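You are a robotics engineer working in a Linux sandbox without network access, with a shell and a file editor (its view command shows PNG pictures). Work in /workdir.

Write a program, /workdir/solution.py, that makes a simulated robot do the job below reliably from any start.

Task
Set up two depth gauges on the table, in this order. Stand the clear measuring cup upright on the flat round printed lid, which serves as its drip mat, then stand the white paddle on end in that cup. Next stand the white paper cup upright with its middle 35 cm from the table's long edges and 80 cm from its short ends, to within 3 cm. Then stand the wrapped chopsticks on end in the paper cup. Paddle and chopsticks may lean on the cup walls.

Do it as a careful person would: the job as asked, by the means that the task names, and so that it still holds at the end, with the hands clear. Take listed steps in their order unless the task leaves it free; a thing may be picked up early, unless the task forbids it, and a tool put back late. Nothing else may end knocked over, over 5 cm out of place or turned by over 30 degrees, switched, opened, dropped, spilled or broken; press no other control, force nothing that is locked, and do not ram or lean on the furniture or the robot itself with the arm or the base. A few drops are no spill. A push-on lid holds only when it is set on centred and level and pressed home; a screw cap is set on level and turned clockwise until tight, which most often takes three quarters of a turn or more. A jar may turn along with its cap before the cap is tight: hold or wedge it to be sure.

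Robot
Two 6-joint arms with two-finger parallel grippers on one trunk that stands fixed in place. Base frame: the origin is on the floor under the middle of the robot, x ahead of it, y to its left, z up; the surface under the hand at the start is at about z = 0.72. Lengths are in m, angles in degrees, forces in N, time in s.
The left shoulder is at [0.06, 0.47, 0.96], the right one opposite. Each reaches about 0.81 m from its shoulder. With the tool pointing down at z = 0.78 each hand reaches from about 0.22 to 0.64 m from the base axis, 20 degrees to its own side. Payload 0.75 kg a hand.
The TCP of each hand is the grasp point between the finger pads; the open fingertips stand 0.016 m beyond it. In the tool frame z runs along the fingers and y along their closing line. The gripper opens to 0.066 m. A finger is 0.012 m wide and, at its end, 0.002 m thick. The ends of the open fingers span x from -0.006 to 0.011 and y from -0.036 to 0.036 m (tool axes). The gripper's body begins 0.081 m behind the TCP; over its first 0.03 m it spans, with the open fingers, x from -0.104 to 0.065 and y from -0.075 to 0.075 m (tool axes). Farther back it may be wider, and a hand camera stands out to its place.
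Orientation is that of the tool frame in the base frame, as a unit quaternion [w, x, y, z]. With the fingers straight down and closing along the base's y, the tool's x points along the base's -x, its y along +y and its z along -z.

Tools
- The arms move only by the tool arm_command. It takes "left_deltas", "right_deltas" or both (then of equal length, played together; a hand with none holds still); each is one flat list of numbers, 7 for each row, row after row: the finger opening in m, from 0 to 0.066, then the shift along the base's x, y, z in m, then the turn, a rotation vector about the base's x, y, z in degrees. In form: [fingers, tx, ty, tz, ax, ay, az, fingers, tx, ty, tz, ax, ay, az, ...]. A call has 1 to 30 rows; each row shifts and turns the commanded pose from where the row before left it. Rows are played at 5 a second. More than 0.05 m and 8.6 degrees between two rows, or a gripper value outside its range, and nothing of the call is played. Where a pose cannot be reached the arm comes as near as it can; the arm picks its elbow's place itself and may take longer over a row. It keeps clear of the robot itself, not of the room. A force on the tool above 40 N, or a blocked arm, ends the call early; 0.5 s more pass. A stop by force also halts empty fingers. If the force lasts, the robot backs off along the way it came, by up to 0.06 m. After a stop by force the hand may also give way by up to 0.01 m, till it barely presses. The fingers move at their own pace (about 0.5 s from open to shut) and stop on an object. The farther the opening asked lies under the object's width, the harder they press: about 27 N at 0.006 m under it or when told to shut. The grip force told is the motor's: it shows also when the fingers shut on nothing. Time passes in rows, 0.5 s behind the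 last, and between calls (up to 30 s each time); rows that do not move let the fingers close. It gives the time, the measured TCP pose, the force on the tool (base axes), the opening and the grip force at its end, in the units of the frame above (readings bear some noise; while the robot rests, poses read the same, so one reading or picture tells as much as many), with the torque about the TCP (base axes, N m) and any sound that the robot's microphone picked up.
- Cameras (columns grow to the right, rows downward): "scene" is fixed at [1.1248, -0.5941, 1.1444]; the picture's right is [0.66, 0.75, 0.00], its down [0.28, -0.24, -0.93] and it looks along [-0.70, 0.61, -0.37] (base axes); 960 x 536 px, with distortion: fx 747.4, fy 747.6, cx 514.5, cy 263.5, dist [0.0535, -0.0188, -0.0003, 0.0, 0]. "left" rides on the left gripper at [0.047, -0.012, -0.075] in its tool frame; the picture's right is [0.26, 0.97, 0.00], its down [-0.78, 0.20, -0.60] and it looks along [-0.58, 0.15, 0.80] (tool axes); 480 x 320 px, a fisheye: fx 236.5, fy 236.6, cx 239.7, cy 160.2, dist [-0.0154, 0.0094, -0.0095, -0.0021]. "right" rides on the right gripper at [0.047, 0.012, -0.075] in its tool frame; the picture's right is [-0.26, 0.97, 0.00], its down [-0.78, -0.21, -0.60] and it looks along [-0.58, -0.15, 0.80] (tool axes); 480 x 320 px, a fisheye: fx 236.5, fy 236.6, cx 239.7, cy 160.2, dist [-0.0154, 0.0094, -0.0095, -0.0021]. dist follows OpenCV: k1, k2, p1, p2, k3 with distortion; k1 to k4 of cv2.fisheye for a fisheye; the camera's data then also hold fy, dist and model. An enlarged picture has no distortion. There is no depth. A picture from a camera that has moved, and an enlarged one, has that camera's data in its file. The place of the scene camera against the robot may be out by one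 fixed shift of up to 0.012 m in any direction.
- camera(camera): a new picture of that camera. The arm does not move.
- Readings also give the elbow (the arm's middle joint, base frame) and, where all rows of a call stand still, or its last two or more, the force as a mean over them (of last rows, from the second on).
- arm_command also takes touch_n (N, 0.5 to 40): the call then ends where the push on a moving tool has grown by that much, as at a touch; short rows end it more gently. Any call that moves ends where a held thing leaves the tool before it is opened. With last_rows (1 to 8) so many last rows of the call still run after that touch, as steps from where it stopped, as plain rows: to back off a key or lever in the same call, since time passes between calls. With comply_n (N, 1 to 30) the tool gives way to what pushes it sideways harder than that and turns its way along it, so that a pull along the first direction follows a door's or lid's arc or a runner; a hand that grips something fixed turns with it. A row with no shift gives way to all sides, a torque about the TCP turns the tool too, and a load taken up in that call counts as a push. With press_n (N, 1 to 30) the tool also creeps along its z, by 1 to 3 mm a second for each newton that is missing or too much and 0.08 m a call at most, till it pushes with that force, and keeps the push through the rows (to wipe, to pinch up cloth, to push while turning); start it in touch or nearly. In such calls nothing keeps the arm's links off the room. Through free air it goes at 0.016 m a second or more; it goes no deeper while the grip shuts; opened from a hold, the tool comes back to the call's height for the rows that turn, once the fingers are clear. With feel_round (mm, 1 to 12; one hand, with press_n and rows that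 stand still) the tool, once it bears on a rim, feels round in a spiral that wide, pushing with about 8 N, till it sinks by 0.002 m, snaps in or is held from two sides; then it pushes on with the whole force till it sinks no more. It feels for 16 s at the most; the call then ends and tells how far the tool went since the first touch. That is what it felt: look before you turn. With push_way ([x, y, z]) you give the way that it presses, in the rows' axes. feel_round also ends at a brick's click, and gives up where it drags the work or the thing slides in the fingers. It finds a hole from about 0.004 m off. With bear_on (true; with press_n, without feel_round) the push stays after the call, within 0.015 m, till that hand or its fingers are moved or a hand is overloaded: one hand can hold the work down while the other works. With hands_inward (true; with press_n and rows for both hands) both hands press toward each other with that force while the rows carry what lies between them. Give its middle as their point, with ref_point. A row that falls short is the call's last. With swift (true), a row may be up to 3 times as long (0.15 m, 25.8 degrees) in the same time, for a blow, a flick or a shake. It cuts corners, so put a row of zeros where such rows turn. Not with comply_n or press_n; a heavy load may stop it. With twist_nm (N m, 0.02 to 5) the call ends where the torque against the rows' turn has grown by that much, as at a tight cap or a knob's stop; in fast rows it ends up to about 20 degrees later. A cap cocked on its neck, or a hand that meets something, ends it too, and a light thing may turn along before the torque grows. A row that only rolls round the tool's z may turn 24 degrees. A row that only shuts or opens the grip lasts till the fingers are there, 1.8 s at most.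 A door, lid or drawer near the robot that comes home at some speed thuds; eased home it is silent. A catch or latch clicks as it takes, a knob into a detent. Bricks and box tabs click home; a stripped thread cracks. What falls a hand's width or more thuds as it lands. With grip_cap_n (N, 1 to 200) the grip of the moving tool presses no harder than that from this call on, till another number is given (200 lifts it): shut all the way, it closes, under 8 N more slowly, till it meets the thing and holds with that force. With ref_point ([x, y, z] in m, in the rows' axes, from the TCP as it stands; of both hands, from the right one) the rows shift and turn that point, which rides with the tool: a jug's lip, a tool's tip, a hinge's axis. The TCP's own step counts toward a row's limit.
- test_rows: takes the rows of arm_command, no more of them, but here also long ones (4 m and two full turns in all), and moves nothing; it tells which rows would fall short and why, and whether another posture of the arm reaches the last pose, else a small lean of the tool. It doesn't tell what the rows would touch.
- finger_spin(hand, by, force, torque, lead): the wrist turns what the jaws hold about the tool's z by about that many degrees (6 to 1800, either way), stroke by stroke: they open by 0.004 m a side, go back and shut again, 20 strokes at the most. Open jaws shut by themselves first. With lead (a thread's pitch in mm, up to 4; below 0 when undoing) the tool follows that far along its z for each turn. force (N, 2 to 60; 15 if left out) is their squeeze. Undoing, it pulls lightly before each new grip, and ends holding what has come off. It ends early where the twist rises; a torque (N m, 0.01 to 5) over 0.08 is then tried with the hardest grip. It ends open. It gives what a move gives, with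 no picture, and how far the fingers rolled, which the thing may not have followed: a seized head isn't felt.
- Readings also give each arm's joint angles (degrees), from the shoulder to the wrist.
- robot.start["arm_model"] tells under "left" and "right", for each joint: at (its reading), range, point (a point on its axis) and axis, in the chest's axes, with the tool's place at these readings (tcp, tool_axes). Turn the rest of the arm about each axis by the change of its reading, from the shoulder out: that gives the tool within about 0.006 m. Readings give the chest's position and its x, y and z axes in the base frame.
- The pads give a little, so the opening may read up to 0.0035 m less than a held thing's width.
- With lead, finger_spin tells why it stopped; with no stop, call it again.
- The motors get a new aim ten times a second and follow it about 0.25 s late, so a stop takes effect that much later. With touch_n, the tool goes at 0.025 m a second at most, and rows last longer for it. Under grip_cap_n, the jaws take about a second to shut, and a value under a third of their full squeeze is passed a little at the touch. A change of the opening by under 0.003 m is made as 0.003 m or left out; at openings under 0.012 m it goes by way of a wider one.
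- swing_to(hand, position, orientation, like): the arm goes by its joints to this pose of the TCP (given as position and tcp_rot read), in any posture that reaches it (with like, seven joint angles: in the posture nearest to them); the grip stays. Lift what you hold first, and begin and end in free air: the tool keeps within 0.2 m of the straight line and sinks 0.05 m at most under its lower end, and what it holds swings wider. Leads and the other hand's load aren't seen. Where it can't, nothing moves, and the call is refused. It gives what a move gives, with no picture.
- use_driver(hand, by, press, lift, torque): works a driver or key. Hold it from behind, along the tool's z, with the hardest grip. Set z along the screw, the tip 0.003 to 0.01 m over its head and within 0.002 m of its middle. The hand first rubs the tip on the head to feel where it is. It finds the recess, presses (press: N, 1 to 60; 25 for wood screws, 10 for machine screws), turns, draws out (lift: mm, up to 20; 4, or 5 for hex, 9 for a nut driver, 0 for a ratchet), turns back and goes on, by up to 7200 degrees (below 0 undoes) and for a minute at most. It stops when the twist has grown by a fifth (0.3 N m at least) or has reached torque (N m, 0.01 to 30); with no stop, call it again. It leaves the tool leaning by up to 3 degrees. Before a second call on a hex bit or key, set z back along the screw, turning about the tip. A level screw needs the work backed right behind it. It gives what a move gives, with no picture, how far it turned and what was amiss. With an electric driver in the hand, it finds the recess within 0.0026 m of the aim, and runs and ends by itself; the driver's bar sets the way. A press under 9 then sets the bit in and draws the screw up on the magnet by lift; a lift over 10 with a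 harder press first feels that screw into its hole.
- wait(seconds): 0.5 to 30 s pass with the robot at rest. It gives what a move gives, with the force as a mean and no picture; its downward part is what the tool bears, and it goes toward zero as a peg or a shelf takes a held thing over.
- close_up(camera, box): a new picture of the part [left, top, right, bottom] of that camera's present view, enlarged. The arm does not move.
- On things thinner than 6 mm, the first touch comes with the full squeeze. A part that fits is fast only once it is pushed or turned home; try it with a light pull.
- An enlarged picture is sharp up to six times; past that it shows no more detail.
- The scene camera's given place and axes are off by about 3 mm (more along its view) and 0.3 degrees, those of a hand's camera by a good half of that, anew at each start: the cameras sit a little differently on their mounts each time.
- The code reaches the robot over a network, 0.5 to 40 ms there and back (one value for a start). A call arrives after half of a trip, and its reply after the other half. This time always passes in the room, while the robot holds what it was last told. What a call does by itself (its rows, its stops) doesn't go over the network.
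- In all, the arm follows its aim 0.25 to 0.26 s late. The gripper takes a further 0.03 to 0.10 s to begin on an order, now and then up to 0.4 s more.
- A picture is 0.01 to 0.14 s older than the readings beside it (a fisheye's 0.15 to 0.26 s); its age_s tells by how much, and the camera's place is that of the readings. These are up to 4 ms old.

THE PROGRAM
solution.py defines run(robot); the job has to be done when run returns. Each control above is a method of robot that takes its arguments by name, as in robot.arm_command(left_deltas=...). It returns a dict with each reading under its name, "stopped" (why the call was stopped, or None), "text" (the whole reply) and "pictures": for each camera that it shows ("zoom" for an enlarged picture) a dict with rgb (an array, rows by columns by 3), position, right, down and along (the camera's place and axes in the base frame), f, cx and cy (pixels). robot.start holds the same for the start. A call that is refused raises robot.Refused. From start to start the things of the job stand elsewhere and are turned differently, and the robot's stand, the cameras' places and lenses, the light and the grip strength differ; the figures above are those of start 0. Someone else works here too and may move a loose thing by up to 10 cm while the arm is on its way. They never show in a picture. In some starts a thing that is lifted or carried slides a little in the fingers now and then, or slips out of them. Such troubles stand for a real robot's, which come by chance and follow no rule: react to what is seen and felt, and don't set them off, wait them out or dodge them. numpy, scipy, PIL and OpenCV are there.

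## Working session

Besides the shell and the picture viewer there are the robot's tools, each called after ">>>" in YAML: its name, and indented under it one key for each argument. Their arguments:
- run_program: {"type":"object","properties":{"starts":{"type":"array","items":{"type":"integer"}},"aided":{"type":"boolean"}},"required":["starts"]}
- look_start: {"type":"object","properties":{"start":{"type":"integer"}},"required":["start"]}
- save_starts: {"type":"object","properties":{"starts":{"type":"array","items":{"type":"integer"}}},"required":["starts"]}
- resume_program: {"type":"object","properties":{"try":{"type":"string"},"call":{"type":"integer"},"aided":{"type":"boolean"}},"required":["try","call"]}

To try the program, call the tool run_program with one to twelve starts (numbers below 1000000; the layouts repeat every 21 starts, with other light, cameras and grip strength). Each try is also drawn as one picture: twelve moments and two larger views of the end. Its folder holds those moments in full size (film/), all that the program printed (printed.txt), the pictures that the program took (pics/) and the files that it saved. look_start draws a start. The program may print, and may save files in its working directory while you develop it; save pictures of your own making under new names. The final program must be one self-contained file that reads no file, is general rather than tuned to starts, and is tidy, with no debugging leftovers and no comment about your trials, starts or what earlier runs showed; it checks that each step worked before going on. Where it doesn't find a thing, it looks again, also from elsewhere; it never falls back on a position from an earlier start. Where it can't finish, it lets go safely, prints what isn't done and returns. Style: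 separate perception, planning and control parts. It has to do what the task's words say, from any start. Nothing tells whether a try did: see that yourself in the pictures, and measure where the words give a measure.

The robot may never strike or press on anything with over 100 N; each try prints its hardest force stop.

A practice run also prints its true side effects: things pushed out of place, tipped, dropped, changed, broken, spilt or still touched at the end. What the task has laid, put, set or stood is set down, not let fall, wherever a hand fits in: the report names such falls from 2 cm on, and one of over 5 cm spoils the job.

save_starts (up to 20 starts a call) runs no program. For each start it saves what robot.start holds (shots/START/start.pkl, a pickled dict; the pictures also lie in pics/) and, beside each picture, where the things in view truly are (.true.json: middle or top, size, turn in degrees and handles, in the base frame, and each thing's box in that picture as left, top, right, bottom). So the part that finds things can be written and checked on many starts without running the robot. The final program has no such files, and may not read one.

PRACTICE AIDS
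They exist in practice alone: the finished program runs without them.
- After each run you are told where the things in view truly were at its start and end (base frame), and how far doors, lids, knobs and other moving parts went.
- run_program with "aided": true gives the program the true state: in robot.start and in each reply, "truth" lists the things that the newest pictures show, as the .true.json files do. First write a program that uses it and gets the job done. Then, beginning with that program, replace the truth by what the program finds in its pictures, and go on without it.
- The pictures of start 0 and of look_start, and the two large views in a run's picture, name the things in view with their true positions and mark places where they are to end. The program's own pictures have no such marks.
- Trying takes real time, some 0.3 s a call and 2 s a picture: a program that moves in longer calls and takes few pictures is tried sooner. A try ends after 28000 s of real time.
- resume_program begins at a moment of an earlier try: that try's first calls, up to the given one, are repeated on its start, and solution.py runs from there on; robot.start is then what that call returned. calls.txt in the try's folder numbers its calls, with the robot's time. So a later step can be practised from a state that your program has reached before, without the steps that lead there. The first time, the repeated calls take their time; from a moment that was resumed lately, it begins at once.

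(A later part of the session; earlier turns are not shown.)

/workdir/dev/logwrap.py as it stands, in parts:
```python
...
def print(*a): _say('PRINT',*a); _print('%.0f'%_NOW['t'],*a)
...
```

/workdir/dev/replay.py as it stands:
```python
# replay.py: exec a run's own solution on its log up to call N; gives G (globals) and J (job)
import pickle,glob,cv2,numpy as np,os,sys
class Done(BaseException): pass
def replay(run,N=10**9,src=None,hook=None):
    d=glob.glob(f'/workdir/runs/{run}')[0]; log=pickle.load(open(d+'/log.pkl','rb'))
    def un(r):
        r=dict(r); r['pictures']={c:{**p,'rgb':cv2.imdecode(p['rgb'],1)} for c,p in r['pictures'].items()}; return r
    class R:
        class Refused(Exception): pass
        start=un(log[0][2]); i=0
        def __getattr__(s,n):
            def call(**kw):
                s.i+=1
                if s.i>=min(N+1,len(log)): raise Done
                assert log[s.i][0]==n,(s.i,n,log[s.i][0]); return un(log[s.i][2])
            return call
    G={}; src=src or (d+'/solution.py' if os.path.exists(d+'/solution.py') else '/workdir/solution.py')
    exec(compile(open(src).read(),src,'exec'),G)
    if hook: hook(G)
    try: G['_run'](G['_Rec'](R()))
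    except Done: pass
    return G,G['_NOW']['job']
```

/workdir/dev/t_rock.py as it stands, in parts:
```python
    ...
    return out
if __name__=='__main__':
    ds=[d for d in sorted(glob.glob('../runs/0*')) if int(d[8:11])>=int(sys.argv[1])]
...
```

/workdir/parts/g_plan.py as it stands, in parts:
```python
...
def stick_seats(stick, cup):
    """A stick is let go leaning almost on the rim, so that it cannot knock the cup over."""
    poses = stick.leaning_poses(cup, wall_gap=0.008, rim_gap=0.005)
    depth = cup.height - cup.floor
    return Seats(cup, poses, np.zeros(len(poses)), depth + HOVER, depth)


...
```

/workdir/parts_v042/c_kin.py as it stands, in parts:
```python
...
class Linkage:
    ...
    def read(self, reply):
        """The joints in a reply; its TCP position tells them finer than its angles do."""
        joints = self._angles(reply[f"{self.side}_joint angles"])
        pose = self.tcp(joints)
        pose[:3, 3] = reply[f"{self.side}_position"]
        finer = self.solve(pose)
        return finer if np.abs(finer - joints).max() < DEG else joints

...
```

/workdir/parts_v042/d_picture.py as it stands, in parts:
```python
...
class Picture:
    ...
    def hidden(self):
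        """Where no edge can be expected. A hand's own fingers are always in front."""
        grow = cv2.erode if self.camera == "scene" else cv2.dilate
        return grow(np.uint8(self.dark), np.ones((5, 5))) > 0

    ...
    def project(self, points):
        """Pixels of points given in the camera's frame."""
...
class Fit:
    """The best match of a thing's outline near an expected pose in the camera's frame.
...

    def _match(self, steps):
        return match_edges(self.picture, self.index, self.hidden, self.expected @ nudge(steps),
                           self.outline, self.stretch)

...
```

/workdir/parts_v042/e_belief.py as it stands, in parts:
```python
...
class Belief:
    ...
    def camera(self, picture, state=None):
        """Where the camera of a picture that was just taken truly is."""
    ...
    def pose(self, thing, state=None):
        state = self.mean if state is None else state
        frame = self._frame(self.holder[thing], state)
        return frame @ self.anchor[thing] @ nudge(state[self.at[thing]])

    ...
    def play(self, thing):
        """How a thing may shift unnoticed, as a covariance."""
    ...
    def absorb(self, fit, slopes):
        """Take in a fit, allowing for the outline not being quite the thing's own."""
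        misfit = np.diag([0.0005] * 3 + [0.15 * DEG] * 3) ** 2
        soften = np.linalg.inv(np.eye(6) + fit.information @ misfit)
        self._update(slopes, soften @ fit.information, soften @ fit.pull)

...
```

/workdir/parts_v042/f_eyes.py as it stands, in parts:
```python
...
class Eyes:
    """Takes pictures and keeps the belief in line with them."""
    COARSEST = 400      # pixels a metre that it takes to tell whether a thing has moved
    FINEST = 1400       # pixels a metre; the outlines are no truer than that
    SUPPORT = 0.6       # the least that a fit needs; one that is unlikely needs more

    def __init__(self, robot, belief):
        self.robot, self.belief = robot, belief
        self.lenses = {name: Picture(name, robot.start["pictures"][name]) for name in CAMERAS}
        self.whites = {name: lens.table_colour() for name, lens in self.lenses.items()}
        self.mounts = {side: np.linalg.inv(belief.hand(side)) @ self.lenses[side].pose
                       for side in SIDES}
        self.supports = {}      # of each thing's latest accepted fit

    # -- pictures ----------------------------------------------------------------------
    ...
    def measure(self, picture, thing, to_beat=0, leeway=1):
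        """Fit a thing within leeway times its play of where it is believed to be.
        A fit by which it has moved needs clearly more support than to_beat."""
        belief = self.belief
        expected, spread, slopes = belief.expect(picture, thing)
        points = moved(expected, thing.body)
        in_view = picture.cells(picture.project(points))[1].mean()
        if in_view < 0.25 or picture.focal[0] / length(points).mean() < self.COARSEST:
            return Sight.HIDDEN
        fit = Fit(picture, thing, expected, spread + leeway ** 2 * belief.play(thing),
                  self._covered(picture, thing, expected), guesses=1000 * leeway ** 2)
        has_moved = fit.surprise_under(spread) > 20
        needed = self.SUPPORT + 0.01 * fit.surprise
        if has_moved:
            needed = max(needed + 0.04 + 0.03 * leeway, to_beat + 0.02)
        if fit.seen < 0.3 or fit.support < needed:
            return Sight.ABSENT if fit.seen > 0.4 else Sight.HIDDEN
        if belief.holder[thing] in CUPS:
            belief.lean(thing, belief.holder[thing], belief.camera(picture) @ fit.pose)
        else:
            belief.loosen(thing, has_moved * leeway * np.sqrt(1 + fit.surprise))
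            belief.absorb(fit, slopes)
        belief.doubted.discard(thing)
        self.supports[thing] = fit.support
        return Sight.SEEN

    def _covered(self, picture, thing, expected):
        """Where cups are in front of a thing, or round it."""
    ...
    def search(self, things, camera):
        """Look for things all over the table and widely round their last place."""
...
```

View /workdir/dev/a.png

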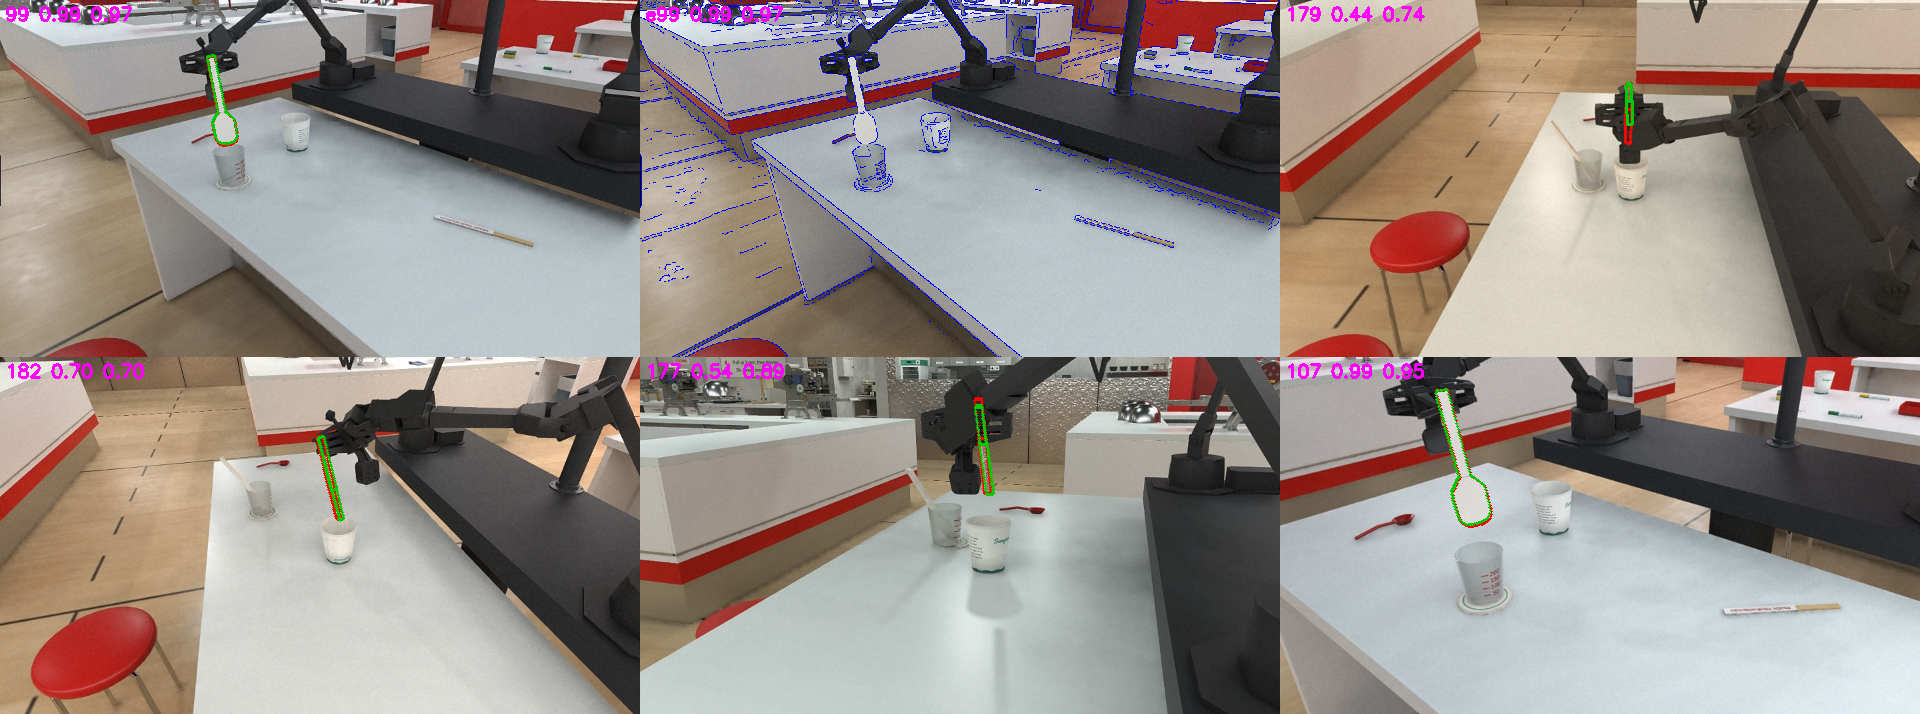

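```bash
cd /workdir/dev; cat > t_tight.py <<'E'
import sys,os
os.environ['OMP_NUM_THREADS']=os.environ['OPENBLAS_NUM_THREADS']='1'
from replay import *
from multiprocessing import Pool
import re
def one(run):
    out=[]
    tr=open(f'../runs/{run}/trace.txt').read().split('\n')
    ns=[int(re.search(r'#(\d+)',l)[1]) for l in tr if re.search(r's[wz] .*LOOSE',l)]
    if not ns: return out
    def hook(G):
        f=G['Belief'].loosen
        def loosen(B,th,leeway=1):
            fr=sys._getframe(1)
            if fr.f_code.co_name=='measure' and leeway:
                L=fr.f_locals; p=L['picture']; fit=L['fit']
                keep=len(G['_TXT']),len(G['_FITS'])
                t=G['Fit'](p,th,L['expected'],L['spread'],L['self']._covered(p,th,L['expected']))
                del G['_TXT'][keep[0]:]; del G['_FITS'][keep[1]:]
                px=lambda P:p.project(G['moved'](P,th.body))
                d=np.linalg.norm(px(t.pose)-px(fit.pose),axis=1).max()/p.focal[0]*np.linalg.norm(fit.pose[:3,3])*1000
                before=re.sub(r'at \[.*?\] ','',G['_err'](B,th))
                out.append('%s %.0f %s%s %-6s %-5s beat %.2f loose %.2f/%.2f tight %.2f/%.2f sur %.0f d %.0fmm step %s | before %s'%(run,G['_NOW']['t'],p.camera[0],'w' if p.lens else 'z',th.name[:6],str(B.holder[th])[:5],L.get('to_beat',-1),fit.seen,fit.support,t.seen,t.support,t.surprise,d,G['_f'](fit.step*G['_MM'],0),before[before.find('err'):]))
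            return f(B,th,leeway)
        G['Belief'].loosen=loosen; G['_print']=lambda *a:None
    try: replay(run,max(ns)+1,hook=hook)
    except AssertionError as e: out.append(run+' diverged '+str(e))
    print('\n'.join(out),flush=True)
if __name__=='__main__':
    with Pool(2) as p: p.map(one,sys.argv[1:],1)
E
timeout 570 python3 t_tight.py 043_start503 043_start11 042_start512 042_start11 041_start510 041_start39 034_start317 034_start315 034_start312 041_start11 041_start29 042_start507 2>&1 | cut -c1-190
```

```text
043_start11 95 sw paddle left  beat 0.69 loose 0.53/0.77 tight 0.50/0.68 sur 2 d 17mm step [4 -4 7 0 -4 -1] | before err [0.9 -6.2 -0.8] tilt 1.6/1
043_start503 45 sw measur right beat 0.66 loose 0.86/0.87 tight 0.85/0.87 sur 34 d 15mm step [-4 2 4 -4 -4 -17] | before err [6.4 3.5 -4.3] tilt 3.3/5
043_start503 154 sw paddle right beat 0.89 loose 0.99/0.97 tight 0.94/0.97 sur 4 d 2mm step [-3 -1 17 0 -10 -1] | before err [2.1 5.6 -1.4] tilt 114.6/115
043_start503 164 sz measur None  beat 0.00 loose 1.00/0.77 tight 1.00/0.26 sur 2 d 10mm step [18 -7 -0 0 0 0] | before err [-11.6 -15.0 1.0] tilt 0.0/0
043_start503 172 sw lid    None  beat 0.00 loose 0.48/0.86 tight 0.45/0.75 sur 0 d 3mm step [6 0 0 0 0 0] | before err [1.2 4.6 1.6] tilt 0.0/0
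043_start503 172 sw measur None  beat 0.00 loose 1.00/0.78 tight 1.00/0.77 sur 15 d 2mm step [8 -3 -0 0 0 0] | before err [-5.0 -6.3 0.5] tilt 0.0/0
043_start503 204 sw lid    None  beat 0.90 loose 0.74/0.97 tight 0.76/0.98 sur 3 d 3mm step [-7 2 0 0 -0 -0] | before err [3.4 7.0 1.2] tilt 0.0/0
042_start512 156 sw paddle right beat 0.78 loose 0.99/0.95 tight 1.00/0.93 sur 3 d 2mm step [-1 -1 8 1 -5 -1] | before err [3.0 5.8 -0.6] tilt 108.1/109
042_start512 253 sz chopst left  beat 0.83 loose 0.94/0.90 tight 0.95/0.84 sur 26 d 2mm step [-2 1 -4 0 3 1] | before err [0.2 3.5 -1.6] tilt 59.2/61
041_start510 88 lw paddle None  beat -1.00 loose 0.59/0.91 tight 0.67/0.16 sur 1 d 48mm step [35 -24 1 -0 0 -1] | before err [50.0 14.7 -0.6] tilt 0.0/0
041_start510 88 sw paddle None  beat -1.00 loose 1.00/0.90 tight 1.00/0.87 sur 20 d 3mm step [9 -5 -0 0 -0 1] | before err [8.4 4.3 0.0] tilt 0.0/0
041_start510 151 sw lid    None  beat -1.00 loose 0.69/0.94 tight 0.68/0.94 sur 2 d 2mm step [-2 -2 -0 -0 0 -0] | before err [-0.7 -1.4 0.8] tilt 0.0/0
041_start510 151 sw measur None  beat -1.00 loose 1.00/0.91 tight 1.00/0.56 sur 4 d 5mm step [3 -4 0 -0 -0 -0] | before err [1.9 -2.1 0.9] tilt 0.0/0
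041_start510 239 sw chopst left  beat -1.00 loose 1.00/0.83 tight 1.00/0.48 sur 12 d 35mm step [3 2 14 0 9 -1] | before err [-2.8 0.2 -14.2] tilt 8.1/2
042_start11 180 sw measur None  beat 0.00 loose 1.00/0.91 tight 1.00/0.42 sur 3 d 11mm step [2 -13 0 0 -0 0] | before err [-8.2 -10.3 1.2] tilt 0.0/0
042_start11 262 sw chopst left  beat 0.84 loose 0.54/0.89 tight 0.48/0.79 sur 3 d 15mm step [13 1 -5 -1 5 0] | before err [3.0 -3.6 0.9] tilt 115.1/114
042_start11 315 sw lid    None  beat 0.00 loose 0.58/0.87 tight 0.54/0.87 sur 0 d 4mm step [3 -3 -0 -0 -0 0] | before err [-0.8 -0.7 0.9] tilt 0.0/0
034_start317 211 sw measur None  beat -1.00 loose 1.00/0.81 tight 1.00/0.82 sur 2 d 2mm step [3 -0 0 0 -0 0] | before err [-0.1 0.8 0.8] tilt 0.0/0
034_start317 254 lw chopst left  beat -1.00 loose 0.78/0.74 tight 0.69/0.75 sur 2 d 19mm step [4 -5 -12 -1 -8 3] | before err [1.6 1.1 -1.4] tilt 114.9/114
034_start317 254 sw chopst left  beat -1.00 loose 0.92/0.94 tight 1.00/0.42 sur 4 d 16mm step [-2 4 15 1 10 -2] | before err [-3.5 -7.8 7.5] tilt 123.5/114
041_start39 89 sw lid    None  beat -1.00 loose 0.73/0.96 tight 0.72/0.98 sur 2 d 2mm step [-4 2 -0 -0 -0 0] | before err [0.2 -0.7 1.5] tilt 0.0/0
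041_start39 141 sw paddle left  beat -1.00 loose 0.81/0.76 tight 0.78/0.75 sur 2 d 7mm step [-9 -2 -1 -1 3 1] | before err [-0.9 -3.2 -3.6] tilt 1.0/1
041_start39 218 sw measur None  beat -1.00 loose 1.00/0.86 tight 1.00/0.82 sur 6 d 3mm step [-2 -3 0 0 -0 0] | before err [-4.7 1.8 1.3] tilt 0.0/0
041_start39 301 lw chopst left  beat -1.00 loose 0.67/0.84 tight 0.56/0.86 sur 0 d 16mm step [2 -3 -10 -0 -8 2] | before err [0.8 -3.7 -1.7] tilt 65.3/65
041_start39 301 sw chopst left  beat -1.00 loose 0.70/0.70 tight 0.70/0.71 sur 28 d 2mm step [-1 -1 7 -1 2 0] | before err [2.1 -13.4 -3.7] tilt 73.5/65
041_start39 312 sw paper  None  beat -1.00 loose 1.00/0.94 tight 1.00/0.67 sur 13 d 5mm step [2 8 -0 0 -0 -0] | before err [1.7 -12.4 -0.3] tilt 0.0/0
034_start312 153 sw paddle right beat -1.00 loose 0.93/0.72 tight 0.93/0.66 sur 19 d 3mm step [7 -3 2 -0 -1 -2] | before err [-1.7 -2.8 5.0] tilt 110.1/111
034_start312 164 rw measur None  beat -1.00 loose 0.57/0.72 tight 0.56/0.58 sur 5 d 6mm step [-0 -6 2 -0 0 0] | before err [2.2 0.8 1.0] tilt 0.0/0
034_start312 171 sw chopst None  beat -1.00 loose 0.98/0.77 tight 1.00/0.69 sur 0 d 15mm step [15 0 -0 0 0 -1] | before err [0.8 0.7 0.4] tilt 0.0/0
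034_start312 212 sz chopst None  beat -1.00 loose 0.50/0.69 tight 0.48/0.69 sur 1 d 13mm step [-15 2 -0 0 0 -0] | before err [-13.5 3.6 0.2] tilt 0.0/0
034_start315 163 sw measur None  beat -1.00 loose 1.00/0.79 tight 1.00/0.69 sur 6 d 3mm step [1 -4 0 -0 -0 -0] | before err [0.7 7.7 1.0] tilt 0.0/0
034_start315 232 sw chopst left  beat -1.00 loose 0.92/0.86 tight 0.92/0.82 sur 25 d 6mm step [-3 2 -10 0 8 1] | before err [0.3 5.6 10.3] tilt 9.7/2
041_start29 52 sw measur right beat -1.00 loose 0.75/0.78 tight 0.76/0.73 sur 1 d 8mm step [9 3 2 1 -7 2] | before err [-5.3 -1.7 3.2] tilt 4.2/5
041_start29 56 rw measur right beat -1.00 loose 0.54/0.87 tight 0.53/0.71 sur 13 d 6mm step [-14 -2 0 -1 9 -4] | before err [-7.3 -5.2 3.5] tilt 0.3/9
041_start29 167 sw paddle right beat -1.00 loose 0.73/0.81 tight 0.72/0.71 sur 2 d 5mm step [-4 -1 0 0 -1 -0] | before err [2.0 2.9 -1.5] tilt 110.4/110
041_start29 186 sw measur None  beat -1.00 loose 1.00/0.83 tight 1.00/0.82 sur 5 d 2mm step [4 2 -0 -0 0 -0] | before err [1.1 3.9 1.1] tilt 0.0/0
041_start29 266 lw chopst left  beat -1.00 loose 0.50/0.88 tight 0.46/0.72 sur 7 d 17mm step [-1 -3 -13 0 11 -2] | before err [-11.9 6.0 6.6] tilt 61.3/70
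041_start29 269 sw chopst left  beat -1.00 loose 0.86/0.85 tight 0.86/0.82 sur 1 d 11mm step [-11 -0 0 1 -0 -0] | before err [0.1 1.3 -1.0] tilt 64.1/64
041_start11 102 sw paddle left  beat -1.00 loose 0.54/0.75 tight 0.53/0.68 sur 2 d 22mm step [4 -4 11 -0 -7 -1] | before err [1.8 -7.3 -0.5] tilt 0.8/0
041_start11 190 sw measur None  beat -1.00 loose 1.00/0.89 tight 1.00/0.90 sur 4 d 2mm step [0 -3 0 -0 -0 0] | before err [-1.7 -2.5 1.2] tilt 0.0/0
041_start11 273 sw chopst left  beat -1.00 loose 0.57/0.86 tight 0.51/0.80 sur 2 d 10mm step [11 0 -4 -1 3 -0] | before err [2.0 -2.8 0.5] tilt 115.6/115
042_start507 102 sw paddle None  beat 0.00 loose 1.00/0.95 tight 1.00/0.96 sur 45 d 1mm step [-42 26 -0 0 -0 21] | before err [-32.1 -41.1 0.0] tilt 0.0/0
042_start507 220 rw measur None  beat 0.00 loose 0.76/0.79 tight 0.80/0.76 sur 9 d 6mm step [-6 4 4 0 0 0] | before err [0.9 -2.3 1.0] tilt 0.0/0
042_start507 220 sw paddle right beat 0.82 loose 1.00/0.92 tight 1.00/0.91 sur 21 d 1mm step [-7 -3 4 -1 -1 0] | before err [5.9 -6.5 -7.0] tilt 109.1/109
042_start507 240 sw measur None  beat 0.00 loose 1.00/0.88 tight 1.00/0.89 sur 7 d 2mm step [0 3 0 -0 -0 -0] | before err [3.4 -1.4 0.4] tilt 0.0/0
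```

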